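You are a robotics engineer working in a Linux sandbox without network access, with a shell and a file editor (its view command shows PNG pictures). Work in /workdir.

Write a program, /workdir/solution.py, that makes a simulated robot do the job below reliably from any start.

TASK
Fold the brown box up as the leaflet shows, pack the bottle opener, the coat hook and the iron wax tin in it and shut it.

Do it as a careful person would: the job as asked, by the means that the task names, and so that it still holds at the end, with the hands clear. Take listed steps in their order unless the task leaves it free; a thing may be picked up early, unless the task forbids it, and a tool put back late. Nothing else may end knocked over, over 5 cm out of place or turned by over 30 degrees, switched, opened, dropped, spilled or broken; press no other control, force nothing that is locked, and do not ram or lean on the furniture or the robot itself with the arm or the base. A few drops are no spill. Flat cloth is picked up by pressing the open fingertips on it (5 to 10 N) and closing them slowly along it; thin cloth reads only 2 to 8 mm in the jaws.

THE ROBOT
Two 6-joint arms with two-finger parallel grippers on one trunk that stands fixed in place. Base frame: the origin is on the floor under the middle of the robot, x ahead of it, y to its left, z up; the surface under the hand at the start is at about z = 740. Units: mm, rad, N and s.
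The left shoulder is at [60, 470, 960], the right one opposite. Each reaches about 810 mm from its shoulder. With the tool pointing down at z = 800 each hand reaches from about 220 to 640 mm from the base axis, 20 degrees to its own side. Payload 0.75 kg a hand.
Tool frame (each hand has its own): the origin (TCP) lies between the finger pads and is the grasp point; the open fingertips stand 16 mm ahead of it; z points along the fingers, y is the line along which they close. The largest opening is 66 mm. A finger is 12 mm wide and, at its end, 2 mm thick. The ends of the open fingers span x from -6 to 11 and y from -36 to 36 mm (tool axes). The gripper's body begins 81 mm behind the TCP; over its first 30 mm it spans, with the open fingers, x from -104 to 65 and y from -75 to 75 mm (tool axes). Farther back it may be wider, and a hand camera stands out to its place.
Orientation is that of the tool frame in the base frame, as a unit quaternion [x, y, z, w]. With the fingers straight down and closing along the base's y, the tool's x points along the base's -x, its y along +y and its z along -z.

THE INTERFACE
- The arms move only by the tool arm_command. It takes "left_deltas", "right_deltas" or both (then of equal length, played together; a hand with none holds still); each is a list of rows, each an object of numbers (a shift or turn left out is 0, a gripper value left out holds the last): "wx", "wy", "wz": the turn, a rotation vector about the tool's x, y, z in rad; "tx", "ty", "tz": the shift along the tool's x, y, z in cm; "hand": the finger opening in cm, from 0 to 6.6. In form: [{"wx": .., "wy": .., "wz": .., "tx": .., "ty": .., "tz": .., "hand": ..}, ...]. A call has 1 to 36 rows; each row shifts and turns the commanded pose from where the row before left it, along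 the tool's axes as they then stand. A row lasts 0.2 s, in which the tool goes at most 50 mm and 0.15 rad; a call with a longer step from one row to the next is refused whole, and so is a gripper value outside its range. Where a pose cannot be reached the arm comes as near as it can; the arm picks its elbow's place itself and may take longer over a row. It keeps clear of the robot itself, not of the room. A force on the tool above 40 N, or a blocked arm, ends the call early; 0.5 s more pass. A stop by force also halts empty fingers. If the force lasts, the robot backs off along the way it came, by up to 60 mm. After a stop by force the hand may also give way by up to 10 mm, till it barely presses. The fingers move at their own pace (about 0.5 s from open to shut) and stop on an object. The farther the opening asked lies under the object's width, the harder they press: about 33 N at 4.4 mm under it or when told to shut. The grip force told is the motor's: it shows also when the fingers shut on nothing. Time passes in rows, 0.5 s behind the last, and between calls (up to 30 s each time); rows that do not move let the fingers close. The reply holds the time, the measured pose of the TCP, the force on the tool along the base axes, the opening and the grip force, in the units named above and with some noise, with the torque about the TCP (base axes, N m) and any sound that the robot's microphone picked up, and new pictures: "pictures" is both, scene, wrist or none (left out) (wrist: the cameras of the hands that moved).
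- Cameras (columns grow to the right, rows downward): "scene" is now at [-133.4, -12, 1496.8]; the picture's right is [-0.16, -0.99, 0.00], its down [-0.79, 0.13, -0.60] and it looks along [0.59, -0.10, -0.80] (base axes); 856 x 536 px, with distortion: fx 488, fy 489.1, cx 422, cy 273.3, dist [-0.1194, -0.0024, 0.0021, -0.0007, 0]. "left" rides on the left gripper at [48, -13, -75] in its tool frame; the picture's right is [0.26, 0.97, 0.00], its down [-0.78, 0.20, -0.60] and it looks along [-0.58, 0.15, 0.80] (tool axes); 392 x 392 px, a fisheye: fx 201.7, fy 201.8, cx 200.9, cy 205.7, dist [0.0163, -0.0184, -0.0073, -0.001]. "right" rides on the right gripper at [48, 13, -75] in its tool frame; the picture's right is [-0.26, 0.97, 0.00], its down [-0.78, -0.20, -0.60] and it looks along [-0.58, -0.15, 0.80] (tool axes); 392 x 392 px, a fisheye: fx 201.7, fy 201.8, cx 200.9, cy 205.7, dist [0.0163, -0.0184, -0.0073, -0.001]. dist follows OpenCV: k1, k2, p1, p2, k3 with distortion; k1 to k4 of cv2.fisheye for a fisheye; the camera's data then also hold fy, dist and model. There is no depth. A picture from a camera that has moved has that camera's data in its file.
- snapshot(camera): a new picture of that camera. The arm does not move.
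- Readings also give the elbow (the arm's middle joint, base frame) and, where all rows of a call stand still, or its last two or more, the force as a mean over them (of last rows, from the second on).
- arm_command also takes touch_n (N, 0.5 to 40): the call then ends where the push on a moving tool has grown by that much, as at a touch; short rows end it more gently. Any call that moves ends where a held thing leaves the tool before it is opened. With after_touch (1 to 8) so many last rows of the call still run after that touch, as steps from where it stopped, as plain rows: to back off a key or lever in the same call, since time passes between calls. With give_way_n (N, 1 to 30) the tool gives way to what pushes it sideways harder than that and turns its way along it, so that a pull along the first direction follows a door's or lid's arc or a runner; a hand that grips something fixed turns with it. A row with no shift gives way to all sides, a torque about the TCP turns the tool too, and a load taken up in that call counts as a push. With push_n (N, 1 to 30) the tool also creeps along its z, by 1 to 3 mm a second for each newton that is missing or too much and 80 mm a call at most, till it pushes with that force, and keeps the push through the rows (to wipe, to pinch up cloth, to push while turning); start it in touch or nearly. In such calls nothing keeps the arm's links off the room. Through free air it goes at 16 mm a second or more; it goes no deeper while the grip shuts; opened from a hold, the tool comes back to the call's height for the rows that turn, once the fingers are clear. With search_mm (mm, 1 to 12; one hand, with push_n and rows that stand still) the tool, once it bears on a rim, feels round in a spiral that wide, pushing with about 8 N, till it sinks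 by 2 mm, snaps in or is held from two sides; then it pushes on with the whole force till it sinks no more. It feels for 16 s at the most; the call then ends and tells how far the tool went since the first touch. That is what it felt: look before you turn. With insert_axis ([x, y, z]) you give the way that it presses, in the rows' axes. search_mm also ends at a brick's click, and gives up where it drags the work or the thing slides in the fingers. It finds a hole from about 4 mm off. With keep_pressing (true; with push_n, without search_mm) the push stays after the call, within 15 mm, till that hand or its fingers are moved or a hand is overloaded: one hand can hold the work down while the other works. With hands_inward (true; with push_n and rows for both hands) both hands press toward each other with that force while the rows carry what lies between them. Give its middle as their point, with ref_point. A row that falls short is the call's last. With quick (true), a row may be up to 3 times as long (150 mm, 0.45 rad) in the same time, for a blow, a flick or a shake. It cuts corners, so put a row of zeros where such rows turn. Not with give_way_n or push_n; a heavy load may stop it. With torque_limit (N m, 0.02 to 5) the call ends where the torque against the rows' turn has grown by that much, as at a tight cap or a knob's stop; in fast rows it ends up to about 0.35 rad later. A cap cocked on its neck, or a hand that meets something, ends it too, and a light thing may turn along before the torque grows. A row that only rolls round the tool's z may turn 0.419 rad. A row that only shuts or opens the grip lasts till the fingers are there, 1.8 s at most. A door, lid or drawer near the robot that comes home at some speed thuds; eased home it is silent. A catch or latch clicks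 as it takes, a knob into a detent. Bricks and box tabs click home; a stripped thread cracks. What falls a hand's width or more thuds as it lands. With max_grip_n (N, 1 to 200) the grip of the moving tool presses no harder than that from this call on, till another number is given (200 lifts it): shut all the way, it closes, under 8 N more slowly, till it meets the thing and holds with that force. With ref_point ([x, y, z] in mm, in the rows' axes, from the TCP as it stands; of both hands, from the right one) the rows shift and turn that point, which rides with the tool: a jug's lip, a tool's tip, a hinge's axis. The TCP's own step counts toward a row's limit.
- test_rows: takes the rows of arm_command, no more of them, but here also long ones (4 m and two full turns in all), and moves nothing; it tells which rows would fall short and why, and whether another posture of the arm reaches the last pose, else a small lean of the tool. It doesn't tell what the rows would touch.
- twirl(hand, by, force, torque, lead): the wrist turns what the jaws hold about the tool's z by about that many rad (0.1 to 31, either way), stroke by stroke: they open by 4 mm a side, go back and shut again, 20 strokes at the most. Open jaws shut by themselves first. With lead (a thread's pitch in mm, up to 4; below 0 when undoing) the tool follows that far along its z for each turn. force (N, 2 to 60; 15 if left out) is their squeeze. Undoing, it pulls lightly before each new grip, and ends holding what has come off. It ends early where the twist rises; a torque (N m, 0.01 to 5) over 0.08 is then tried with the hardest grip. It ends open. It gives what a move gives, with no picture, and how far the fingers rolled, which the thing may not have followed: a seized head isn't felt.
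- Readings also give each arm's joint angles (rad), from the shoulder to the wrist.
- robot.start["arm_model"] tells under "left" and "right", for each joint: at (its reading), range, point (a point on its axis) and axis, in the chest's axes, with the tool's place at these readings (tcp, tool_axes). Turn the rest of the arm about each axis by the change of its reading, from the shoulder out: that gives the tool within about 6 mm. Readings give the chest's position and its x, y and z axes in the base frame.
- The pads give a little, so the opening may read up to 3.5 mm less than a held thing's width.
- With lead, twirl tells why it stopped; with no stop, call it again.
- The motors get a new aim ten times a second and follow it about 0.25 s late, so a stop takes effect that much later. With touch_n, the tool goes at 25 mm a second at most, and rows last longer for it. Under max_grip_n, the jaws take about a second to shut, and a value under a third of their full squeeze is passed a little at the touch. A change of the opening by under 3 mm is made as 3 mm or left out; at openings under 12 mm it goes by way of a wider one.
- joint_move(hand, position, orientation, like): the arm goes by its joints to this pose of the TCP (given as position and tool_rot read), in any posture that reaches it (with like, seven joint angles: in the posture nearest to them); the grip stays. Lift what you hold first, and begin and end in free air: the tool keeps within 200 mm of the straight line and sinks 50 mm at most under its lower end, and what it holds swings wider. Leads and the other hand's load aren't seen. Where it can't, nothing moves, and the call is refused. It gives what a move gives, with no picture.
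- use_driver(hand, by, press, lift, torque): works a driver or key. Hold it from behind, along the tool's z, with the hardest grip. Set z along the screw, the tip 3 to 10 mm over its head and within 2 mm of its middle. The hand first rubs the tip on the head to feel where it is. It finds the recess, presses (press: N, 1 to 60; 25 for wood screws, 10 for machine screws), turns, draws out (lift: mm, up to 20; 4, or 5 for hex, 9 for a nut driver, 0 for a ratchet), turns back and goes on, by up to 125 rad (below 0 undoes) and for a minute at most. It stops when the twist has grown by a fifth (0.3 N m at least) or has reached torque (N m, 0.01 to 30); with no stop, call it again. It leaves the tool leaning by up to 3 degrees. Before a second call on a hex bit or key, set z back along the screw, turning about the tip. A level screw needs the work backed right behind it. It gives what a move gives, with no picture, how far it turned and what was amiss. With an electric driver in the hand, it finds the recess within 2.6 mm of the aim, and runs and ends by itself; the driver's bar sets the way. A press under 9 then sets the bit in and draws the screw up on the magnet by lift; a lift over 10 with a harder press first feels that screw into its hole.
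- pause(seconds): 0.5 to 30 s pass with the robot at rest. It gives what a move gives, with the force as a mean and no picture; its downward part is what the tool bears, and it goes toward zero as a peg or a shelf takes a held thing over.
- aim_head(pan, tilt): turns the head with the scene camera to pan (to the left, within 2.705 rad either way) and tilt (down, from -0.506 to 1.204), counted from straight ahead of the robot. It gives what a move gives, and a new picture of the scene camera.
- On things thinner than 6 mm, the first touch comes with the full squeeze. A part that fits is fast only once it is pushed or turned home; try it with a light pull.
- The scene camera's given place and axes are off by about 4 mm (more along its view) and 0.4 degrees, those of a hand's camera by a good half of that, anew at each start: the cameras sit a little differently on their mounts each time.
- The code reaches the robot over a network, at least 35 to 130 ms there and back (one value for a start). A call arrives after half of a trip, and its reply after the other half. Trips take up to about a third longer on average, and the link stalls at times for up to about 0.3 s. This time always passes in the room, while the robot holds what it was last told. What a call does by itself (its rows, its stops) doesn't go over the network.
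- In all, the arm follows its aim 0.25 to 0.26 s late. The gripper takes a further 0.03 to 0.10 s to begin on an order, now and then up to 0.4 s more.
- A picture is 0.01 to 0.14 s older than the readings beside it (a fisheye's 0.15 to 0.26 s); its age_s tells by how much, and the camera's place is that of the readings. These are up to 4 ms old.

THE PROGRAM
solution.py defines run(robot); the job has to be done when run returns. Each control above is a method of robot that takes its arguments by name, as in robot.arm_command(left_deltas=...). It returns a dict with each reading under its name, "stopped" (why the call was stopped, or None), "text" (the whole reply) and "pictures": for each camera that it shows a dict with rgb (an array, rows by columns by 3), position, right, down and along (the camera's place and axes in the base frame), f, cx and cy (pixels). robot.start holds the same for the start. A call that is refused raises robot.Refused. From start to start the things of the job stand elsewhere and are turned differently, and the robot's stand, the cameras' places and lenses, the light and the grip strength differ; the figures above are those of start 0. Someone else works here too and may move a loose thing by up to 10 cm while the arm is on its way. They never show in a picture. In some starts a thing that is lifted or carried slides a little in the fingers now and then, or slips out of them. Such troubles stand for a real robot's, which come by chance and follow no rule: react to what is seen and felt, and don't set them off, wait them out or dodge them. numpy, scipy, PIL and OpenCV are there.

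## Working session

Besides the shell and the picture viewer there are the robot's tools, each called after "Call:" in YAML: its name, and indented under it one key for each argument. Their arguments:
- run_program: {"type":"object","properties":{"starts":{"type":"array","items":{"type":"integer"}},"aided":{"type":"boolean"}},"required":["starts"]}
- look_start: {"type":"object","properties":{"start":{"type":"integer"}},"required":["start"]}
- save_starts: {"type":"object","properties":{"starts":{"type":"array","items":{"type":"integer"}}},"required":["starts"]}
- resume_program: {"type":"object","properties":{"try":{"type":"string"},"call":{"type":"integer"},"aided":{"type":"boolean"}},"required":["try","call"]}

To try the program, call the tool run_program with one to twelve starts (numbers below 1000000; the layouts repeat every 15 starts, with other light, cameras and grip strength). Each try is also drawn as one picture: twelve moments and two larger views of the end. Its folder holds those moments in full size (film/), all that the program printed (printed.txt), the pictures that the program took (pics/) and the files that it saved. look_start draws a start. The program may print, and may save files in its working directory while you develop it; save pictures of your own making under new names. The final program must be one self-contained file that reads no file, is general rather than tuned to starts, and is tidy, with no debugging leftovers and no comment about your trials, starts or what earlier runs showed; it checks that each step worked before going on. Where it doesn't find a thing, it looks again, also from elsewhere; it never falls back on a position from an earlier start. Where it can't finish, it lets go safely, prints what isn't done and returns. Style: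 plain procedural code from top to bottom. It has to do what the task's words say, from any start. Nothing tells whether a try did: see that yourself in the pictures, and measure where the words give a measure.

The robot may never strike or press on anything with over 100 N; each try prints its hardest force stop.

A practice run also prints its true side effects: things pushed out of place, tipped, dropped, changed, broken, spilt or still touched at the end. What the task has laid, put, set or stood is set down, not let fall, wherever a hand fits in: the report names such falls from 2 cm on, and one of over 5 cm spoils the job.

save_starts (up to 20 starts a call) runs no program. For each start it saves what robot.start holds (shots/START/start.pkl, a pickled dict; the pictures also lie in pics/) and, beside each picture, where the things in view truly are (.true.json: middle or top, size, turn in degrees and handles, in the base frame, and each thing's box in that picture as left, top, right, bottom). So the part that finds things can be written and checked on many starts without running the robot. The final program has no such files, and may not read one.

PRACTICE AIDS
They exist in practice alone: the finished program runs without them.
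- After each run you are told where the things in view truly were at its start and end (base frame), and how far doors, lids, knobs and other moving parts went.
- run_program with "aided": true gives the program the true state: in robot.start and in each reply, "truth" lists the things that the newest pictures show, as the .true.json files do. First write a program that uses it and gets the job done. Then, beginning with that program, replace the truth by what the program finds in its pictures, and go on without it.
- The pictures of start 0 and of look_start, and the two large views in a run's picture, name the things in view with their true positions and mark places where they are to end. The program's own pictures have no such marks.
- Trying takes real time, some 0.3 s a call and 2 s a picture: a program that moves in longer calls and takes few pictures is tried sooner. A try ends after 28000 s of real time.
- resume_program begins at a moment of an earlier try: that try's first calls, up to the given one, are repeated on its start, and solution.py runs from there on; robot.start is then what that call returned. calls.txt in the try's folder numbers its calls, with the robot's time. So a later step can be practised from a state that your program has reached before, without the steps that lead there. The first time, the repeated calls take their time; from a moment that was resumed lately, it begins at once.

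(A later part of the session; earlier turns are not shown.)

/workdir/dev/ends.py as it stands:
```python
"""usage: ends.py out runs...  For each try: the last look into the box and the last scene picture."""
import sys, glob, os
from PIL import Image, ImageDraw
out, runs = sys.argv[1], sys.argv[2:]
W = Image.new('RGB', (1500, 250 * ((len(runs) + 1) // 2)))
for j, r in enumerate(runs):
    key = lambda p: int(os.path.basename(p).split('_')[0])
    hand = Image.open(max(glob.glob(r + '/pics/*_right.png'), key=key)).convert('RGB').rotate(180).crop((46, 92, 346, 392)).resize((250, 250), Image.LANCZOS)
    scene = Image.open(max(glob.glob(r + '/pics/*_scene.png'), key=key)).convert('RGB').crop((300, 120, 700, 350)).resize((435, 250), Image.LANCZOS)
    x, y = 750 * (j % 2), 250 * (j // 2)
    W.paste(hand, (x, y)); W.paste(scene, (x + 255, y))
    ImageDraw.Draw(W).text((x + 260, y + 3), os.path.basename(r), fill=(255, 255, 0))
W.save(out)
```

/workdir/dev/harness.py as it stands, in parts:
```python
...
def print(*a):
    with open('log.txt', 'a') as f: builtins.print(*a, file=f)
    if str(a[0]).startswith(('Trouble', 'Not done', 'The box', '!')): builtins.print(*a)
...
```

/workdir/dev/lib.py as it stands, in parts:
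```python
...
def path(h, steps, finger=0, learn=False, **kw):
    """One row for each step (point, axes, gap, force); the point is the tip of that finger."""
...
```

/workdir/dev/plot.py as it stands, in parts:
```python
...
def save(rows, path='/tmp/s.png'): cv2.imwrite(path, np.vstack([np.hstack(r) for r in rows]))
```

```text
truly, at the end (base frame, mm): brown box middle [338.0, 36.0, 741.0], turned -1.0 degrees; bottle opener middle [290.0, 38.0, 751.0], turned 88.0 degrees; brown box inside top [338.0, 37.0, 743.0], turned -1.0 degrees; coat hook middle [363.0, 39.0, 752.0], turned -90.0 degrees; iron wax tin middle [336.0, 20.0, 752.0], turned -130.0 degrees; brown box back wall middle [340.0, 113.0, 766.0], turned to 87.8 degrees (shut 90.0, open 0.0); brown box left back ear middle [276.0, 110.0, 766.0], turned to 91.4 degrees (shut 90.0, open 0.0); brown box right back ear middle [404.0, 107.0, 766.0], turned to 91.4 degrees (shut 90.0, open 0.0); scrap tray middle [427.0, -680.0, 752.0], turned -90.0 degrees; brown box lid middle [338.0, 43.0, 788.0], turned to 94.0 degrees (shut 90.0, open 0.0); brown box wall top middle [337.0, -38.0, 791.0], turned to 81.1 degrees (shut 90.0, open 0.0); brown box left lid wing middle [252.0, 42.0, 769.0], turned to 90.6 degrees (shut 90.0, open 0.0); brown box front wall middle [337.0, -41.0, 766.0], turned to 89.5 degrees (shut 90.0, open 0.0); brown box right lid wing middle [425.0, 38.0, 769.0], turned to 89.5 degrees (shut 90.0, open 0.0); brown box left side middle [247.0, 38.0, 766.0], turned to 89.6 degrees (shut 90.0, open 0.0); brown box inner wall middle [337.0, -34.0, 767.0], turned to 97.9 degrees (shut 90.0, open 0.0)
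truly, parts that move: brown box left front ear turns from 90 (shut) to 0 (open) degrees: -0 at the start, -25.3 to 147.5 on the way, 89.6 at the end; brown box left side turns from 90 (shut) to 0 (open) degrees: 0 at the start, 0 to 146.6 on the way, 89.6 at the end; brown box front wall turns from 90 (shut) to 0 (open) degrees: -0 at the start, -1.2 to 90.6 on the way, 89.5 at the end; brown box wall top turns from 90 (shut) to 0 (open) degrees: -0 at the start, -0.2 to 98.4 on the way, 81.1 at the end; brown box inner wall turns from 90 (shut) to 0 (open) degrees: 0 at the start, -1.3 to 106.2 on the way, 97.9 at the end; brown box left back ear turns from 90 (shut) to 0 (open) degrees: 0 at the start, -25.6 to 158.4 on the way, 91.4 at the end; brown box back wall turns from 90 (shut) to 0 (open) degrees: -0 at the start, -0.9 to 90.6 on the way, 87.8 at the end; brown box right front ear turns from 90 (shut) to 0 (open) degrees: -0 at the start, -21.3 to 148.6 on the way, 89.6 at the end
The box is folded, packed and shut.

start 75: the program ran to its end; ended at 1241 s after 670 calls; force stops 0; side effects: none; picture: runs/098_start75/film.png
truly, at the start (base frame, mm): brown box middle [433.0, 10.0, 741.0], turned -1.0 degrees; bottle opener middle [263.0, -197.0, 748.0], turned 95.0 degrees; brown box inside top [433.0, 11.0, 743.0], turned -1.0 degrees; coat hook middle [492.0, -203.0, 749.0], turned 150.0 degrees; iron wax tin middle [345.0, -226.0, 749.0], turned 75.0 degrees; brown box left side middle [317.0, 11.0, 741.0], turned to 0.0 degrees (shut 90.0, open 0.0); brown box left front ear middle [316.0, -92.0, 741.0], turned to -0.0 degrees (shut 90.0, open 0.0); brown box left back ear middle [318.0, 111.0, 741.0], turned to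 0.0 degrees (shut 90.0, open 0.0); brown box front wall middle [432.0, -92.0, 741.0], turned to -0.0 degrees (shut 90.0, open 0.0); brown box back wall middle [434.0, 111.0, 741.0], turned to -0.0 degrees (shut 90.0, open 0.0); brown box wall top middle [431.0, -120.0, 741.0], turned to -0.0 degrees (shut 90.0, open 0.0); brown box inner wall middle [431.0, -147.0, 741.0], turned to -0.0 degrees (shut 90.0, open 0.0); brown box left lid wing middle [329.0, 211.0, 741.0], turned to 0.0 degrees (shut 90.0, open 0.0); brown box lid middle [435.0, 207.0, 741.0], turned to 0.0 degrees (shut 90.0, open 0.0); brown box right side middle [549.0, 8.0, 741.0], turned to 0.0 degrees (shut 90.0, open 0.0); brown box right front ear middle [548.0, -94.0, 741.0], turned to -0.0 degrees (shut 90.0, open 0.0)
truly, at the end (base frame, mm): brown box middle [341.0, 37.0, 741.0], turned -1.0 degrees; bottle opener middle [294.0, 42.0, 751.0], turned 90.0 degrees; brown box inside top [341.0, 39.0, 743.0], turned -1.0 degrees; coat hook middle [366.0, 42.0, 752.0], turned -90.0 degrees; iron wax tin middle [339.0, 20.0, 752.0], turned 165.0 degrees; brown box back wall middle [342.0, 115.0, 766.0], turned to 87.8 degrees (shut 90.0, open 0.0); brown box left back ear middle [278.0, 111.0, 766.0], turned to 91.3 degrees (shut 90.0, open 0.0); brown box right back ear middle [406.0, 109.0, 766.0], turned to 91.3 degrees (shut 90.0, open 0.0); brown box lid middle [341.0, 44.0, 788.0], turned to 94.2 degrees (shut 90.0, open 0.0); scrap tray middle [377.0, -730.0, 752.0], turned -90.0 degrees; brown box wall top middle [340.0, -36.0, 791.0], turned to 80.9 degrees (shut 90.0, open 0.0); brown box left lid wing middle [255.0, 43.0, 769.0], turned to 91.1 degrees (shut 90.0, open 0.0); brown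 box front wall middle [340.0, -40.0, 766.0], turned to 89.5 degrees (shut 90.0, open 0.0); brown box inner wall middle [340.0, -32.0, 767.0], turned to 98.2 degrees (shut 90.0, open 0.0); brown box left side middle [250.0, 38.0, 766.0], turned to 89.7 degrees (shut 90.0, open 0.0); brown box right lid wing middle [428.0, 41.0, 769.0], turned to 90.8 degrees (shut 90.0, open 0.0)
truly, parts that move: brown box left side turns from 90 (shut) to 0 (open) degrees: 0 at the start, 0 to 146.1 on the way, 89.7 at the end; brown box left front ear turns from 90 (shut) to 0 (open) degrees: -0 at the start, -27.7 to 148.1 on the way, 89.6 at the end; brown box left back ear turns from 90 (shut) to 0 (open) degrees: 0 at the start, -27.6 to 157.9 on the way, 91.3 at the end; brown box front wall turns from 90 (shut) to 0 (open) degrees: -0 at the start, -2.1 to 90.6 on the way, 89.5 at the end; brown box back wall turns from 90 (shut) to 0 (open) degrees: -0 at the start, -1.2 to 90.6 on the way, 87.8 at the end; brown box wall top turns from 90 (shut) to 0 (open) degrees: -0 at the start, -0.2 to 98.4 on the way, 80.9 at the end; brown box inner wall turns from 90 (shut) to 0 (open) degrees: -0 at the start, -1.4 to 106.8 on the way, 98.2 at the end; brown box left lid wing turns from 90 (shut) to 0 (open) degrees: 0 at the start, 0 to 153.9 on the way, 91.1 at the end
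The box is folded, packed and shut.

start 76: the program ran to its end; ended at 1268 s after 693 calls; force stops 0; side effects: none; picture: runs/098_start76/film.png
truly, at the start (base frame, mm): brown box middle [424.0, 103.0, 741.0], turned 31.0 degrees; bottle opener middle [426.0, -146.0, 748.0], turned -125.0 degrees; brown box inside top [423.0, 105.0, 743.0], turned 31.0 degrees; coat hook middle [578.0, -239.0, 749.0], turned -35.0 degrees; iron wax tin middle [378.0, -281.0, 749.0], turned 72.0 degrees; brown box left side middle [324.0, 44.0, 741.0], turned to 0.0 degrees (shut 90.0, open 0.0); brown box left back ear middle [273.0, 130.0, 741.0], turned to 0.0 degrees (shut 90.0, open 0.0); brown box back wall middle [372.0, 190.0, 741.0], turned to -0.0 degrees (shut 90.0, open 0.0); brown box left front ear middle [377.0, -44.0, 741.0], turned to -0.0 degrees (shut 90.0, open 0.0); brown box front wall middle [476.0, 16.0, 741.0], turned to -0.0 degrees (shut 90.0, open 0.0); brown box left lid wing middle [230.0, 221.0, 741.0], turned to 0.0 degrees (shut 90.0, open 0.0); brown box wall top middle [490.0, -8.0, 741.0], turned to -0.0 degrees (shut 90.0, open 0.0); brown box lid middle [323.0, 273.0, 741.0], turned to -0.0 degrees (shut 90.0, open 0.0); brown box right side middle [524.0, 163.0, 741.0], turned to 0.0 degrees (shut 90.0, open 0.0); brown box right back ear middle [472.0, 249.0, 741.0], turned to 0.0 degrees (shut 90.0, open 0.0); brown box inner wall middle [504.0, -31.0, 741.0], turned to -0.0 degrees (shut 90.0, open 0.0)
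truly, at the end (base frame, mm): brown box middle [342.0, 33.0, 741.0], turned 0.0 degrees; bottle opener middle [293.0, 35.0, 751.0], turned 89.0 degrees; brown box inside top [342.0, 34.0, 743.0], turned 0.0 degrees; coat hook middle [369.0, 36.0, 752.0], turned -89.0 degrees; iron wax tin middle [342.0, 16.0, 752.0], turned 167.0 degrees; brown box back wall middle [343.0, 110.0, 766.0], turned to 88.0 degrees (shut 90.0, open 0.0); brown box left back ear middle [279.0, 105.0, 766.0], turned to 91.4 degrees (shut 90.0, open 0.0); brown box right back ear middle [407.0, 104.0, 766.0], turned to 92.9 degrees (shut 90.0, open 0.0); scrap tray middle [477.0, -680.0, 752.0], turned -90.0 degrees; brown box lid middle [342.0, 39.0, 788.0], turned to 94.3 degrees (shut 90.0, open 0.0); brown box wall top middle [342.0, -41.0, 791.0], turned to 80.9 degrees (shut 90.0, open 0.0); brown box front wall middle [342.0, -44.0, 766.0], turned to 89.5 degrees (shut 90.0, open 0.0); brown box left lid wing middle [256.0, 38.0, 769.0], turned to 91.0 degrees (shut 90.0, open 0.0); brown box right lid wing middle [429.0, 36.0, 769.0], turned to 90.7 degrees (shut 90.0, open 0.0); brown box inner wall middle [342.0, -37.0, 767.0], turned to 98.2 degrees (shut 90.0, open 0.0); brown box left side middle [251.0, 33.0, 766.0], turned to 89.7 degrees (shut 90.0, open 0.0)
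truly, parts that move: brown box left side turns from 90 (shut) to 0 (open) degrees: 0 at the start, 0 to 146.7 on the way, 89.7 at the end; brown box left back ear turns from 90 (shut) to 0 (open) degrees: 0 at the start, -27.9 to 158.4 on the way, 91.4 at the end; brown box back wall turns from 90 (shut) to 0 (open) degrees: -0 at the start, -0.6 to 90.6 on the way, 88 at the end; brown box left front ear turns from 90 (shut) to 0 (open) degrees: -0 at the start, -27.9 to 147.6 on the way, 89.6 at the end; brown box front wall turns from 90 (shut) to 0 (open) degrees: -0 at the start, -1.3 to 90.7 on the way, 89.5 at the end; brown box left lid wing turns from 90 (shut) to 0 (open) degrees: 0 at the start, 0 to 153.8 on the way, 91 at the end; brown box wall top turns from 90 (shut) to 0 (open) degrees: -0 at the start, -0.1 to 98.3 on the way, 80.9 at the end; brown box lid turns from 90 (shut) to 0 (open) degrees: -0 at the start, -0.5 to 94.3 on the way, 94.3 at the end
The box is folded, packed and shut.

start 77: the program ran to its end; ended at 1256 s after 655 calls; force stops 0; side effects: none; picture: runs/098_start77/film.png
truly, at the start (base frame, mm): brown box middle [448.0, 73.0, 741.0], turned -21.0 degrees; bottle opener middle [345.0, -273.0, 748.0], turned -87.0 degrees; brown box inside top [448.0, 75.0, 743.0], turned -21.0 degrees; coat hook middle [528.0, -336.0, 749.0], turned 5.0 degrees; iron wax tin middle [459.0, -231.0, 749.0], turned 28.0 degrees; brown box left side middle [339.0, 114.0, 741.0], turned to 0.0 degrees (shut 90.0, open 0.0); brown box left front ear middle [303.0, 18.0, 741.0], turned to -0.0 degrees (shut 90.0, open 0.0); brown box front wall middle [412.0, -22.0, 741.0], turned to -0.0 degrees (shut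 90.0, open 0.0); brown box left back ear middle [375.0, 208.0, 741.0], turned to 0.0 degrees (shut 90.0, open 0.0); brown box wall top middle [402.0, -48.0, 741.0], turned to -0.0 degrees (shut 90.0, open 0.0); brown box back wall middle [483.0, 168.0, 741.0], turned to -0.0 degrees (shut 90.0, open 0.0); brown box inner wall middle [392.0, -73.0, 741.0], turned to 0.0 degrees (shut 90.0, open 0.0); brown box right side middle [556.0, 32.0, 741.0], turned to 0.0 degrees (shut 90.0, open 0.0); brown box left lid wing middle [420.0, 298.0, 741.0], turned to 0.0 degrees (shut 90.0, open 0.0); brown box right front ear middle [520.0, -64.0, 741.0], turned to -0.0 degrees (shut 90.0, open 0.0); brown box lid middle [518.0, 257.0, 741.0], turned to 0.0 degrees (shut 90.0, open 0.0)
truly, at the end (base frame, mm): brown box middle [344.0, 35.0, 741.0], turned -1.0 degrees; bottle opener middle [296.0, 37.0, 751.0], turned 90.0 degrees; brown box inside top [344.0, 37.0, 743.0], turned -1.0 degrees; iron wax tin middle [342.0, 18.0, 752.0], turned 119.0 degrees; brown box back wall middle [345.0, 113.0, 766.0], turned to 87.6 degrees (shut 90.0, open 0.0); brown box left back ear middle [281.0, 110.0, 766.0], turned to 89.9 degrees (shut 90.0, open 0.0); brown box right back ear middle [409.0, 108.0, 766.0], turned to 90.0 degrees (shut 90.0, open 0.0); brown box lid middle [344.0, 42.0, 787.0], turned to 95.0 degrees (shut 90.0, open 0.0); brown box wall top middle [343.0, -38.0, 791.0], turned to 80.0 degrees (shut 90.0, open 0.0); brown box left lid wing middle [257.0, 42.0, 768.0], turned to 89.9 degrees (shut 90.0, open 0.0); brown box front wall middle [343.0, -41.0, 766.0], turned to 89.5 degrees (shut 90.0, open 0.0); brown box left side middle [252.0, 37.0, 766.0],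 turned to 89.7 degrees (shut 90.0, open 0.0); brown box right lid wing middle [431.0, 39.0, 768.0], turned to 90.0 degrees (shut 90.0, open 0.0); brown box inner wall middle [343.0, -34.0, 768.0], turned to 99.0 degrees (shut 90.0, open 0.0); brown box right side middle [435.0, 34.0, 766.0], turned to 89.7 degrees (shut 90.0, open 0.0); brown box lid flap middle [343.0, -30.0, 764.0], turned to 84.7 degrees (shut 90.0, open 0.0)
truly, parts that move: brown box left side turns from 90 (shut) to 0 (open) degrees: 0 at the start, 0 to 144.5 on the way, 89.7 at the end; brown box left front ear turns from 90 (shut) to 0 (open) degrees: -0 at the start, -18.8 to 147.7 on the way, 89.6 at the end; brown box front wall turns from 90 (shut) to 0 (open) degrees: -0 at the start, -1.7 to 90.6 on the way, 89.5 at the end; brown box left back ear turns from 90 (shut) to 0 (open) degrees: 0 at the start, -19.1 to 158.1 on the way, 89.9 at the end; brown box wall top turns from 90 (shut) to 0 (open) degrees: -0 at the start, -0.2 to 98.2 on the way, 80 at the end; brown box back wall turns from 90 (shut) to 0 (open) degrees: -0 at the start, -0.8 to 90.6 on the way, 87.6 at the end; brown box inner wall turns from 90 (shut) to 0 (open) degrees: 0 at the start, -0.9 to 108.9 on the way, 99 at the end; brown box right side turns from 90 (shut) to 0 (open) degrees: 0 at the start, 0 to 146.2 on the way, 89.7 at the end
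The box is folded, packed and shut.

start 78: the program ran to its end; ended at 1167 s after 624 calls; force stops 0; side effects: none; picture: runs/098_start78/film.png
truly, at the start (base frame, mm): brown box middle [419.0, 82.0, 741.0], turned -3.0 degrees; bottle opener middle [387.0, -159.0, 748.0], turned -87.0 degrees; brown box inside top [419.0, 84.0, 743.0], turned -3.0 degrees; coat hook middle [484.0, -299.0, 749.0], turned -64.0 degrees; iron wax tin middle [283.0, -265.0, 749.0], turned 41.0 degrees; brown box left side middle [303.0, 87.0, 741.0], turned to 0.0 degrees (shut 90.0, open 0.0); brown box left front ear middle [299.0, -15.0, 741.0], turned to -0.0 degrees (shut 90.0, open 0.0); brown box front wall middle [415.0, -19.0, 741.0], turned to -0.0 degrees (shut 90.0, open 0.0); brown box left back ear middle [308.0, 188.0, 741.0], turned to 0.0 degrees (shut 90.0, open 0.0); brown box wall top middle [414.0, -47.0, 741.0], turned to -0.0 degrees (shut 90.0, open 0.0); brown box back wall middle [424.0, 183.0, 741.0], turned to -0.0 degrees (shut 90.0, open 0.0); brown box inner wall middle [413.0, -74.0, 741.0], turned to -0.0 degrees (shut 90.0, open 0.0); brown box right side middle [535.0, 77.0, 741.0], turned to 0.0 degrees (shut 90.0, open 0.0); brown box right front ear middle [531.0, -25.0, 741.0], turned to -0.0 degrees (shut 90.0, open 0.0); brown box left lid wing middle [323.0, 287.0, 741.0], turned to 0.0 degrees (shut 90.0, open 0.0); brown box right back ear middle [540.0, 178.0, 741.0], turned to 0.0 degrees (shut 90.0, open 0.0)
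truly, at the end (base frame, mm): brown box middle [343.0, 36.0, 741.0], turned 0.0 degrees; brown box inside top [343.0, 38.0, 743.0], turned 0.0 degrees; iron wax tin middle [342.0, 17.0, 752.0], turned 101.0 degrees; brown box back wall middle [344.0, 114.0, 766.0], turned to 87.6 degrees (shut 90.0, open 0.0); brown box left back ear middle [279.0, 110.0, 766.0], turned to 90.6 degrees (shut 90.0, open 0.0); brown box right back ear middle [408.0, 109.0, 766.0], turned to 90.6 degrees (shut 90.0, open 0.0); scrap tray middle [427.0, -680.0, 752.0], turned -90.0 degrees; brown box lid middle [343.0, 43.0, 789.0], turned to 93.6 degrees (shut 90.0, open 0.0); brown box wall top middle [342.0, -37.0, 791.0], turned to 82.7 degrees (shut 90.0, open 0.0); brown box front wall middle [342.0, -40.0, 766.0], turned to 89.5 degrees (shut 90.0, open 0.0); brown box left lid wing middle [256.0, 41.0, 770.0], turned to 90.7 degrees (shut 90.0, open 0.0); brown box inner wall middle [342.0, -33.0, 767.0], turned to 96.4 degrees (shut 90.0, open 0.0); brown box left front ear middle [280.0, -36.0, 766.0], turned to 89.6 degrees (shut 90.0, open 0.0); brown box right lid wing middle [430.0, 40.0, 770.0], turned to 90.5 degrees (shut 90.0, open 0.0); brown box left side middle [251.0, 37.0, 766.0], turned to 89.7 degrees (shut 90.0, open 0.0); brown box lid flap middle [343.0, -29.0, 767.0], turned to 86.1 degrees (shut 90.0, open 0.0)
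truly, parts that move: brown box left side turns from 90 (shut) to 0 (open) degrees: 0 at the start, 0 to 146.7 on the way, 89.7 at the end; brown box left front ear turns from 90 (shut) to 0 (open) degrees: -0 at the start, -25.2 to 147.3 on the way, 89.6 at the end; brown box front wall turns from 90 (shut) to 0 (open) degrees: -0 at the start, -3.9 to 90.6 on the way, 89.5 at the end; brown box left back ear turns from 90 (shut) to 0 (open) degrees: 0 at the start, -25.6 to 159 on the way, 90.6 at the end; brown box wall top turns from 90 (shut) to 0 (open) degrees: -0 at the start, -0.2 to 98.4 on the way, 82.7 at the end; brown box back wall turns from 90 (shut) to 0 (open) degrees: -0 at the start, -0.9 to 90.6 on the way, 87.6 at the end; brown box inner wall turns from 90 (shut) to 0 (open) degrees: -0 at the start, -0.9 to 110.9 on the way, 96.4 at the end; brown box right side turns from 90 (shut) to 0 (open) degrees: 0 at the start, 0 to 145.5 on the way, 89.7 at the end
The box is folded, packed and shut.

start 79: the program ran to its end; ended at 1157 s after 605 calls; force stops 0; side effects: none; picture: runs/098_start79/film.png
truly, at the start (base frame, mm): brown box middle [441.0, 74.0, 741.0], turned 15.0 degrees; bottle opener middle [479.0, -175.0, 748.0], turned 7.0 degrees; brown box inside top [441.0, 76.0, 743.0], turned 15.0 degrees; coat hook middle [613.0, -243.0, 749.0], turned 113.0 degrees; iron wax tin middle [413.0, -295.0, 749.0], turned 102.0 degrees; brown box left side middle [329.0, 44.0, 741.0], turned to 0.0 degrees (shut 90.0, open 0.0); brown box left back ear middle [303.0, 142.0, 741.0], turned to 0.0 degrees (shut 90.0, open 0.0); brown box left front ear middle [356.0, -55.0, 741.0], turned to -0.0 degrees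 (shut 90.0, open 0.0); brown box back wall middle [415.0, 172.0, 741.0], turned to -0.0 degrees (shut 90.0, open 0.0); brown box front wall middle [467.0, -24.0, 741.0], turned to -0.0 degrees (shut 90.0, open 0.0); brown box wall top middle [475.0, -51.0, 741.0], turned to -0.0 degrees (shut 90.0, open 0.0); brown box inner wall middle [482.0, -77.0, 741.0], turned to -0.0 degrees (shut 90.0, open 0.0); brown box left lid wing middle [288.0, 241.0, 741.0], turned to 0.0 degrees (shut 90.0, open 0.0); brown box lid middle [391.0, 265.0, 741.0], turned to 0.0 degrees (shut 90.0, open 0.0); brown box right side middle [554.0, 104.0, 741.0], turned to 0.0 degrees (shut 90.0, open 0.0); brown box right back ear middle [528.0, 201.0, 741.0], turned to 0.0 degrees (shut 90.0, open 0.0)
truly, at the end (base frame, mm): brown box middle [342.0, 39.0, 741.0], turned 0.0 degrees; bottle opener middle [291.0, 41.0, 751.0], turned 90.0 degrees; brown box inside top [342.0, 40.0, 743.0], turned 0.0 degrees; iron wax tin middle [341.0, 23.0, 752.0], turned -168.0 degrees; brown box back wall middle [342.0, 116.0, 766.0], turned to 87.7 degrees (shut 90.0, open 0.0); brown box left back ear middle [278.0, 112.0, 766.0], turned to 90.8 degrees (shut 90.0, open 0.0); brown box right back ear middle [406.0, 111.0, 766.0], turned to 90.8 degrees (shut 90.0, open 0.0); brown box lid middle [342.0, 46.0, 788.0], turned to 94.4 degrees (shut 90.0, open 0.0); brown box wall top middle [342.0, -35.0, 791.0], turned to 81.2 degrees (shut 90.0, open 0.0); brown box left lid wing middle [255.0, 43.0, 769.0], turned to 90.9 degrees (shut 90.0, open 0.0); brown box front wall middle [342.0, -38.0, 766.0], turned to 89.5 degrees (shut 90.0, open 0.0); brown box right lid wing middle [429.0, 43.0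, 769.0], turned to 90.8 degrees (shut 90.0, open 0.0); brown box left side middle [250.0, 39.0, 766.0], turned to 89.7 degrees (shut 90.0, open 0.0); brown box inner wall middle [342.0, -31.0, 767.0], turned to 97.8 degrees (shut 90.0, open 0.0); scrap tray middle [477.0, -730.0, 752.0], turned -90.0 degrees; brown box right side middle [434.0, 39.0, 766.0], turned to 89.7 degrees (shut 90.0, open 0.0)
truly, parts that move: brown box left side turns from 90 (shut) to 0 (open) degrees: 0 at the start, 0 to 145.3 on the way, 89.7 at the end; brown box left back ear turns from 90 (shut) to 0 (open) degrees: 0 at the start, -25.4 to 158.2 on the way, 90.8 at the end; brown box left front ear turns from 90 (shut) to 0 (open) degrees: -0 at the start, -25.5 to 147.7 on the way, 89.6 at the end; brown box back wall turns from 90 (shut) to 0 (open) degrees: -0 at the start, -0.9 to 90.6 on the way, 87.7 at the end; brown box front wall turns from 90 (shut) to 0 (open) degrees: -0 at the start, -3.5 to 90.6 on the way, 89.5 at the end; brown box wall top turns from 90 (shut) to 0 (open) degrees: -0 at the start, -0.2 to 98.4 on the way, 81.2 at the end; brown box inner wall turns from 90 (shut) to 0 (open) degrees: -0 at the start, -0.9 to 110 on the way, 97.8 at the end; brown box left lid wing turns from 90 (shut) to 0 (open) degrees: 0 at the start, 0 to 153.9 on the way, 90.9 at the end
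The box is folded, packed and shut.

start 80: the program ran to its end; ended at 1312 s after 676 calls; force stops 0; side effects: none; picture: runs/098_start80/film.png
truly, at the start (base frame, mm): brown box middle [367.0, 11.0, 741.0], turned -18.0 degrees; bottle opener middle [563.0, -195.0, 748.0], turned -19.0 degrees; brown box inside top [367.0, 13.0, 743.0], turned -18.0 degrees; coat hook middle [404.0, -213.0, 749.0], turned 166.0 degrees; iron wax tin middle [265.0, -255.0, 749.0], turned 66.0 degrees; brown box back wall middle [398.0, 107.0, 741.0], turned to -0.0 degrees (shut 90.0, open 0.0); brown box left back ear middle [288.0, 144.0, 741.0], turned to 0.0 degrees (shut 90.0, open 0.0); brown box left side middle [256.0, 48.0, 741.0], turned to 0.0 degrees (shut 90.0, open 0.0); brown box lid middle [429.0, 198.0, 741.0], turned to 0.0 degrees (shut 90.0, open 0.0); brown box front wall middle [335.0, -85.0, 741.0], turned to -0.0 degrees (shut 90.0, open 0.0); brown box left lid wing middle [330.0, 235.0, 741.0], turned to 0.0 degrees (shut 90.0, open 0.0); brown box right back ear middle [508.0, 70.0, 741.0], turned to 0.0 degrees (shut 90.0, open 0.0); brown box right side middle [477.0, -25.0, 741.0], turned to 0.0 degrees (shut 90.0, open 0.0); brown box left front ear middle [224.0, -49.0, 741.0], turned to -0.0 degrees (shut 90.0, open 0.0); brown box wall top middle [326.0, -111.0, 741.0], turned to -0.0 degrees (shut 90.0, open 0.0); brown box right lid wing middle [530.0, 168.0, 741.0], turned to 0.0 degrees (shut 90.0, open 0.0)
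truly, at the end (base frame, mm): brown box middle [347.0, 41.0, 741.0], turned 0.0 degrees; bottle opener middle [300.0, 42.0, 751.0], turned 90.0 degrees; brown box inside top [347.0, 43.0, 743.0], turned 0.0 degrees; coat hook middle [374.0, 44.0, 752.0], turned -90.0 degrees; iron wax tin middle [347.0, 21.0, 752.0], turned 97.0 degrees; brown box back wall middle [348.0, 119.0, 766.0], turned to 87.8 degrees (shut 90.0, open 0.0); brown box left back ear middle [283.0, 114.0, 766.0], turned to 91.5 degrees (shut 90.0, open 0.0); brown box right back ear middle [412.0, 113.0, 766.0], turned to 91.4 degrees (shut 90.0, open 0.0); brown box lid middle [347.0, 48.0, 788.0], turned to 94.1 degrees (shut 90.0, open 0.0); brown box wall top middle [347.0, -32.0, 791.0], turned to 81.8 degrees (shut 90.0, open 0.0); brown box front wall middle [347.0, -36.0, 766.0], turned to 89.5 degrees (shut 90.0, open 0.0); brown box left lid wing middle [261.0, 46.0, 769.0], turned to 91.2 degrees (shut 90.0, open 0.0); brown box inner wall middle [347.0, -29.0, 767.0], turned to 97.3 degrees (shut 90.0, open 0.0); brown box left side middle [256.0, 41.0, 766.0], turned to 89.6 degrees (shut 90.0, open 0.0); brown box right lid wing middle [434.0, 45.0, 769.0], turned to 91.0 degrees (shut 90.0, open 0.0); brown box lid flap middle [347.0, -24.0, 766.0], turned to 85.7 degrees (shut 90.0, open 0.0)
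truly, parts that move: brown box back wall turns from 90 (shut) to 0 (open) degrees: -0 at the start, -1.2 to 90.6 on the way, 87.8 at the end; brown box left back ear turns from 90 (shut) to 0 (open) degrees: 0 at the start, -15 to 157.5 on the way, 91.5 at the end; brown box left side turns from 90 (shut) to 0 (open) degrees: 0 at the start, 0 to 143.2 on the way, 89.6 at the end; brown box lid turns from 90 (shut) to 0 (open) degrees: 0 at the start, -0.5 to 94.1 on the way, 94.1 at the end; brown box front wall turns from 90 (shut) to 0 (open) degrees: -0 at the start, -1.8 to 90.7 on the way, 89.5 at the end; brown box left lid wing turns from 90 (shut) to 0 (open) degrees: 0 at the start, -0.1 to 154.2 on the way, 91.2 at the end; brown box right back ear turns from 90 (shut) to 0 (open) degrees: 0 at the start, -20.9 to 157.6 on the way, 91.4 at the end; brown box right side turns from 90 (shut) to 0 (open) degrees: 0 at the start, 0 to 145.4 on the way, 89.7 at the end
The box is folded, packed and shut.
```

```bash
cd /workdir && python3 dev/ends.py pics/ends_098.png runs/098_start* && for d in runs/098_start*; do echo $d $(cat $d/printed.txt | tr '\n' '|') joint_moves=$(grep -c joint_move $d/calls.txt) rightpics=$(ls $d/pics/*_right.png | wc -l); done; cmp solution.py dev/final_097.py && cmp solution.py runs/098_start80/solution.py && echo same; grep -nE "open\(|truth|DEV|pickle|imwrite|\.save|import " solution.py; grep -n "#" solution.py | grep -iE "start|trial|run [0-9]|earlier"
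```

```text
runs/098_start69 The box is folded, packed and shut.| joint_moves=2 rightpics=14
runs/098_start70 The box is folded, packed and shut.| joint_moves=10 rightpics=14
runs/098_start71 The box is folded, packed and shut.| joint_moves=14 rightpics=15
runs/098_start72 The box is folded, packed and shut.| joint_moves=4 rightpics=15
runs/098_start73 The box is folded, packed and shut.| joint_moves=4 rightpics=17
runs/098_start74 The box is folded, packed and shut.| joint_moves=8 rightpics=14
runs/098_start75 The box is folded, packed and shut.| joint_moves=4 rightpics=14
runs/098_start76 The box is folded, packed and shut.| joint_moves=6 rightpics=17
runs/098_start77 The box is folded, packed and shut.| joint_moves=8 rightpics=14
runs/098_start78 The box is folded, packed and shut.| joint_moves=6 rightpics=14
runs/098_start79 The box is folded, packed and shut.| joint_moves=2 rightpics=14
runs/098_start80 The box is folded, packed and shut.| joint_moves=4 rightpics=14
same
6:from contextlib import suppress
7:from types import SimpleNamespace
9:import cv2
10:import numpy as np
11:from scipy.ndimage import map_coordinates
12:from scipy.spatial.transform import Rotation
```

View /workdir/pics/ends_098.png

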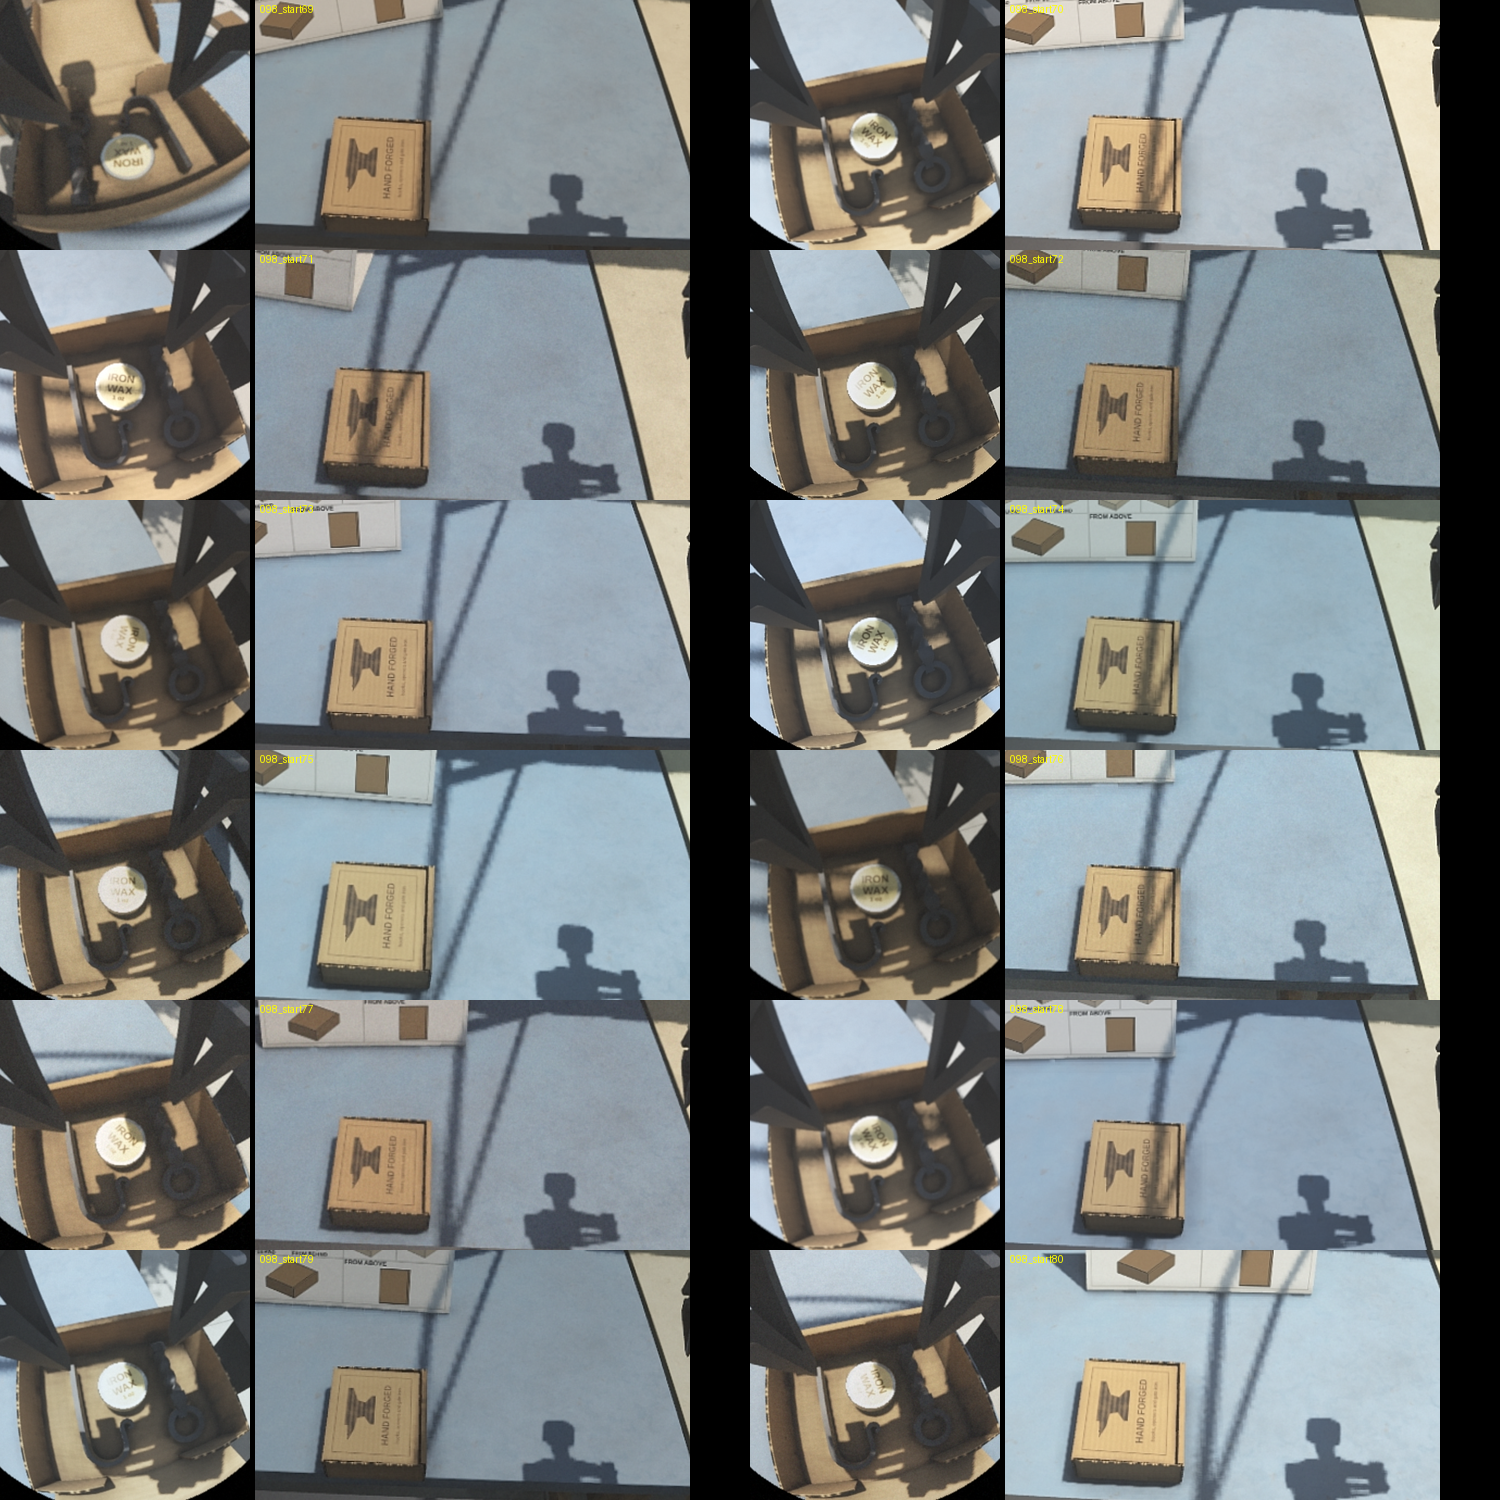

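```bash
cd /workdir && python3 - <<'E'
import glob,os
from PIL import Image, ImageDraw
key=lambda p:int(os.path.basename(p).split('_')[0])
rows=[]
for r in sorted(glob.glob('runs/09[78]_start*')):
    calls=[l.split() for l in open(r+'/calls.txt') if l[0].isdigit()]
    jm=[(int(c[0]),float(c[1])) for c in calls if c[3]=='joint_move'][2::2]
    pics=sorted(glob.glob(r+'/pics/*_right.png'),key=key)
    print(os.path.basename(r),'recommand at s',[round(t) for _,t in jm],'end',calls[-1][1],'right pics',[key(p) for p in pics[8:]])
    if len(pics)>14: rows.append((r,pics[8:]))
W=Image.new('RGB',(9*170,170*len(rows)))
for j,(r,pics) in enumerate(rows):
    for i,p in enumerate(pics):
        W.paste(Image.open(p).convert('RGB').rotate(180).resize((170,170),Image.LANCZOS),(170*i,170*j))
    ImageDraw.Draw(W).text((3,170*j+3),os.path.basename(r),fill=(255,255,0))
W.save('pics/extra_098.png')
E
```

```text
097_start57 recommand at s [712, 714, 719] end 1193.5 right pics [573, 601, 608, 624, 631, 647]
097_start58 recommand at s [216, 343, 681, 686, 690] end 1193.2 right pics [564, 592, 599, 619, 635, 642, 658]
097_start59 recommand at s [671, 676] end 1159.7 right pics [525, 552, 559, 575, 582, 598]
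097_start60 recommand at s [746, 751] end 1212.7 right pics [583, 610, 617, 633, 640, 656]
097_start61 recommand at s [224, 229, 764] end 1262.3 right pics [587, 614, 621, 641, 657, 664, 680]
097_start62 recommand at s [810, 814, 818] end 1279.8 right pics [621, 648, 655, 671, 678, 694]
097_start63 recommand at s [708, 713] end 1197.6 right pics [553, 580, 587, 603, 610, 627]
097_start64 recommand at s [682, 686] end 1186.1 right pics [549, 577, 584, 600, 607, 616, 623, 639]
097_start65 recommand at s [767, 773] end 1271.2 right pics [593, 620, 627, 643, 650, 661, 668, 684]
097_start66 recommand at s [712] end 1206.1 right pics [560, 587, 594, 614, 630, 637, 653]
097_start67 recommand at s [743, 748] end 1230.7 right pics [570, 597, 604, 621, 628, 644]
097_start68 recommand at s [695] end 1194.2 right pics [551, 579, 586, 606, 622, 629, 645]
098_start69 recommand at s [] end 1233.5 right pics [589, 616, 623, 639, 646, 662]
098_start70 recommand at s [253, 385, 735, 740] end 1206.2 right pics [568, 595, 602, 618, 625, 641]
098_start71 recommand at s [788, 791, 793, 796, 799, 801] end 1296.4 right pics [605, 632, 639, 659, 675, 682, 698]
098_start72 recommand at s [824] end 1321.1 right pics [619, 647, 654, 674, 690, 697, 713]
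098_start73 recommand at s [695] end 1227.6 right pics [554, 582, 589, 609, 625, 632, 643, 650, 666]
098_start74 recommand at s [725, 730, 734] end 1190.4 right pics [574, 601, 608, 624, 631, 647]
098_start75 recommand at s [778] end 1241.3 right pics [597, 624, 631, 647, 654, 670]
098_start76 recommand at s [738, 743] end 1268.0 right pics [580, 607, 614, 634, 650, 657, 668, 675, 691]
098_start77 recommand at s [767, 771, 776] end 1255.5 right pics [581, 608, 615, 631, 638, 654]
098_start78 recommand at s [696, 700] end 1166.7 right pics [548, 575, 582, 598, 605, 622]
098_start79 recommand at s [] end 1156.9 right pics [531, 559, 566, 582, 589, 605]
098_start80 recommand at s [824] end 1311.6 right pics [602, 629, 636, 652, 659, 675]
```

View /workdir/pics/extra_098.png

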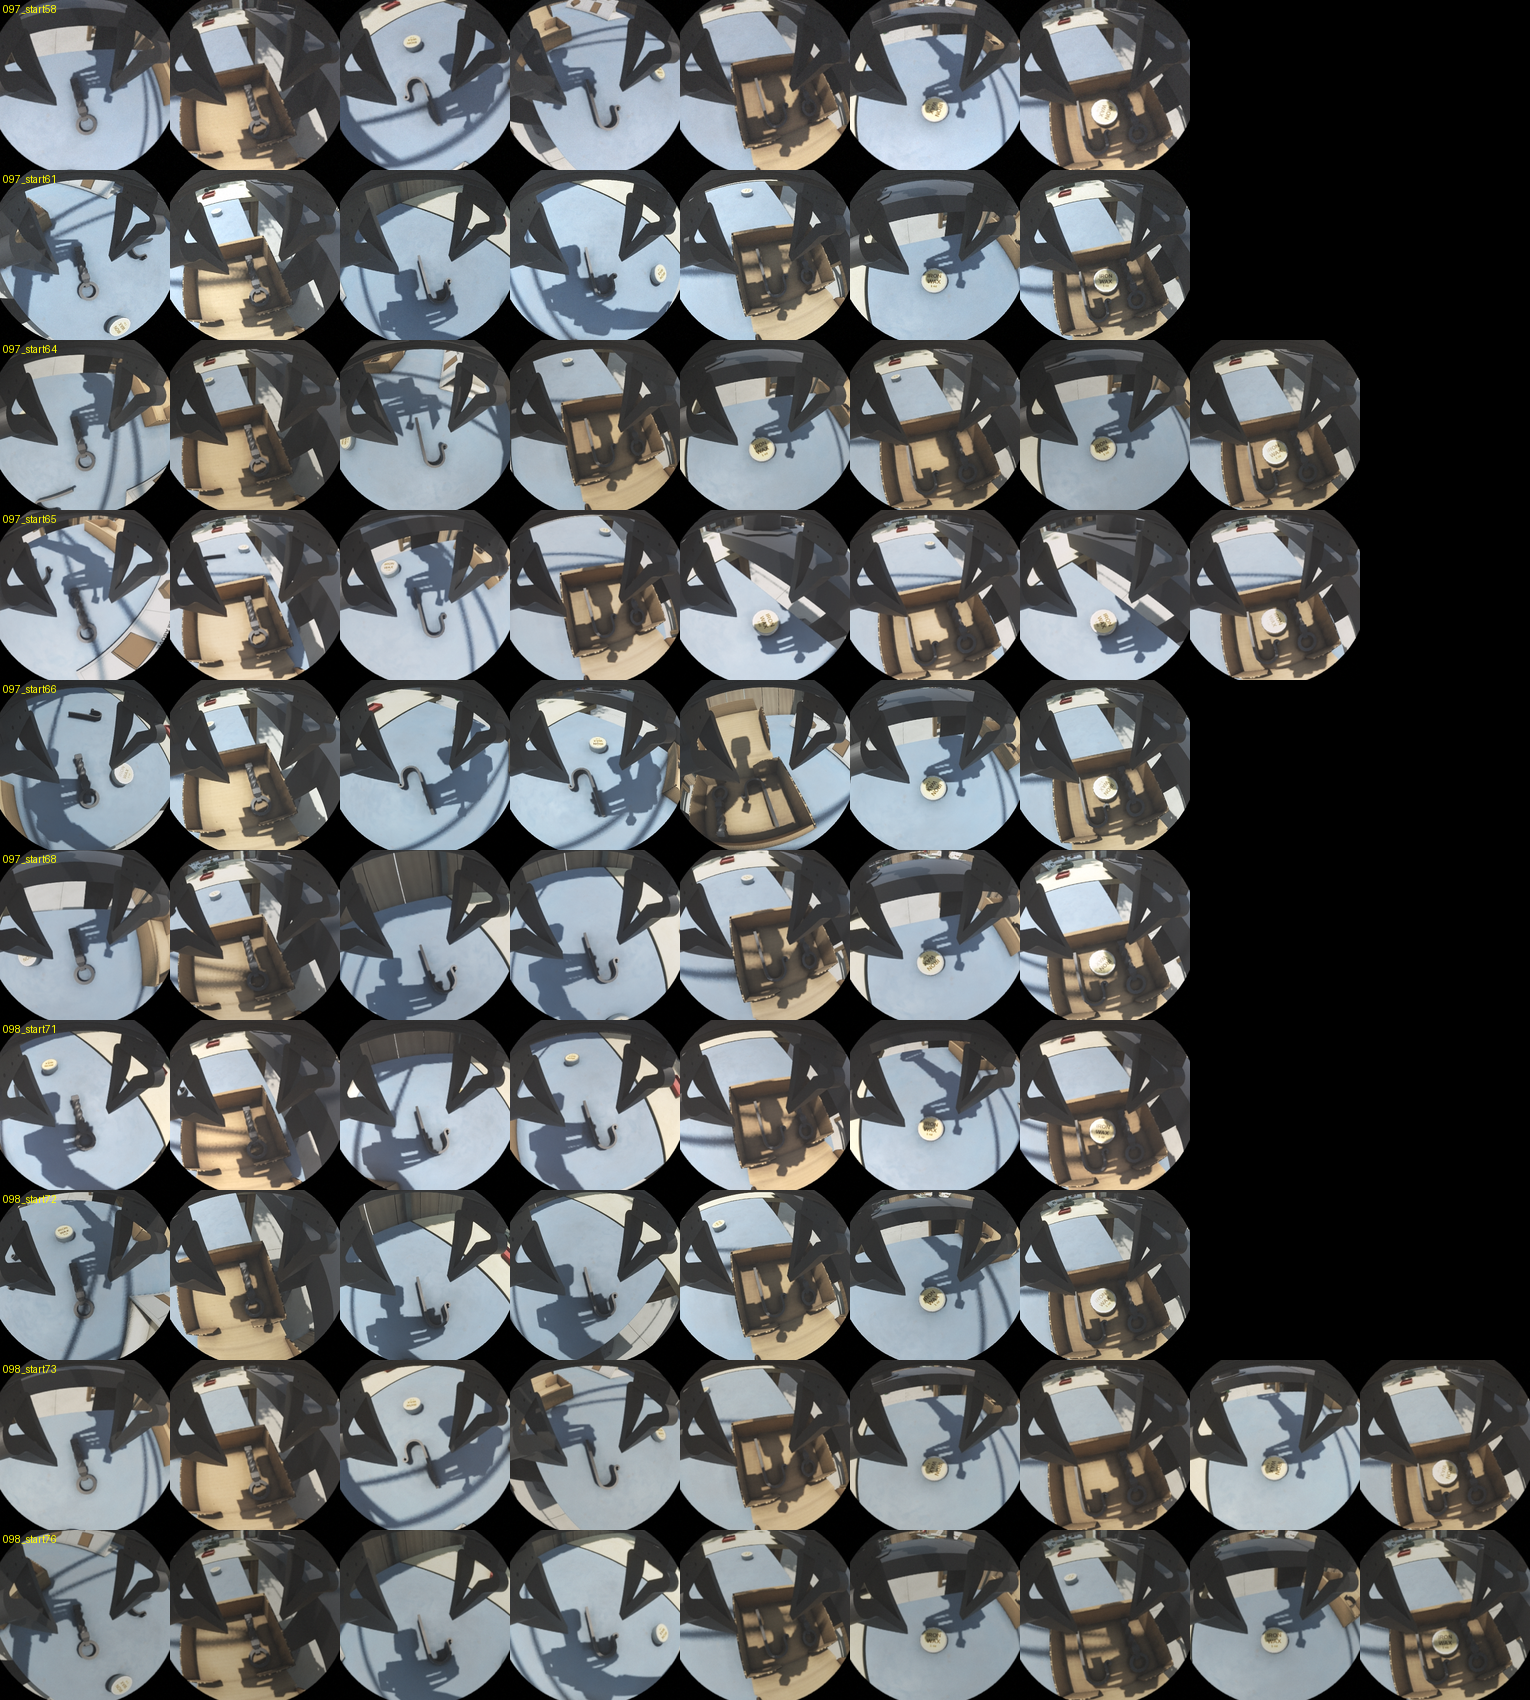

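```bash
cd /workdir && for x in "097_start64 607 640" "097_start65 650 670" "098_start73 632 652" "098_start76 657 677"; do set -- $x; echo "== $1"; awk -v a=$2 -v b=$3 '$1>=a-1 && $1<=b {printf "%s:%s:%s ", $1, $2, substr($4,1,5)}' runs/$1/calls.txt; echo; done; grep -h -A1 "gripped" runs/0[89]*_start*/log.txt | awk '/gripped/{g=$3; if(p!="")lost[p]++; p=(g>35?"tin":(g>10?"opener":"hook")); n[p]++; next} / set /{p=""; next} {if(p!=""){lost[p]++; p=""}} END{for(k in n)print k, n[k], "not set down:", lost[k]+0}'
```

```text
== 097_start64
606:1125.6:arm_c 607:1128.8:arm_c 608:1130.9:arm_c 609:1133.1:arm_c 610:1134.6:arm_c 611:1135.8:arm_c 612:1136.9:arm_c 613:1138.1:arm_c 614:1139.2:arm_c 615:1140.4:arm_c 616:1141.6:arm_c 617:1142.3:arm_c 618:1145.3:arm_c 619:1146.8:arm_c 620:1147.7:arm_c 621:1148.4:arm_c 622:1149.4:arm_c 623:1150.3:arm_c 624:1151.3:arm_c 625:1152.2:arm_c 626:1153.4:arm_c 627:1154.1:arm_c 628:1154.9:arm_c 629:1155.8:arm_c 630:1157.9:arm_c 631:1160.7:arm_c 632:1161.6:arm_c 633:1163.0:arm_c 634:1165.1:arm_c 635:1173.7:pause 636:1174.4:arm_c 637:1175.6:arm_c 638:1179.5:arm_c 639:1185.0:pause 640:1186.1:pause 
== 097_start65
649:1202.2:pause 650:1202.2:snaps 651:1206.4:arm_c 652:1207.8:arm_c 653:1209.8:arm_c 654:1212.8:arm_c 655:1215.2:arm_c 656:1217.3:arm_c 657:1219.1:arm_c 658:1220.3:arm_c 659:1221.5:arm_c 660:1222.7:arm_c 661:1223.9:arm_c 662:1225.0:arm_c 663:1226.2:arm_c 664:1227.0:arm_c 665:1230.0:arm_c 666:1231.5:arm_c 667:1232.3:arm_c 668:1233.1:arm_c 669:1234.1:arm_c 670:1235.1:arm_c 
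== 098_start73
631:1166.7:arm_c 632:1169.6:arm_c 633:1171.9:arm_c 634:1174.0:arm_c 635:1175.6:arm_c 636:1176.8:arm_c 637:1177.9:arm_c 638:1179.1:arm_c 639:1180.2:arm_c 640:1181.5:arm_c 641:1182.8:arm_c 642:1183.5:arm_c 643:1186.7:arm_c 644:1188.3:arm_c 645:1189.0:arm_c 646:1189.8:arm_c 647:1190.8:arm_c 648:1191.7:arm_c 649:1192.7:arm_c 650:1193.7:arm_c 651:1194.6:arm_c 652:1195.4:arm_c 
== 098_start76
656:1203.1:arm_c 657:1204.6:arm_c 658:1206.2:arm_c 659:1209.2:arm_c 660:1211.6:arm_c 661:1213.8:arm_c 662:1215.6:arm_c 663:1216.8:arm_c 664:1218.0:arm_c 665:1219.1:arm_c 666:1220.3:arm_c 667:1221.7:arm_c 668:1222.9:arm_c 669:1223.7:arm_c 670:1226.7:arm_c 671:1228.3:arm_c 672:1229.0:arm_c 673:1229.9:arm_c 674:1230.9:arm_c 675:1231.9:arm_c 676:1232.9:arm_c 677:1233.8:arm_c 
tin 46 not set down: 2
hook 61 not set down: 3
opener 48 not set down: 1
```

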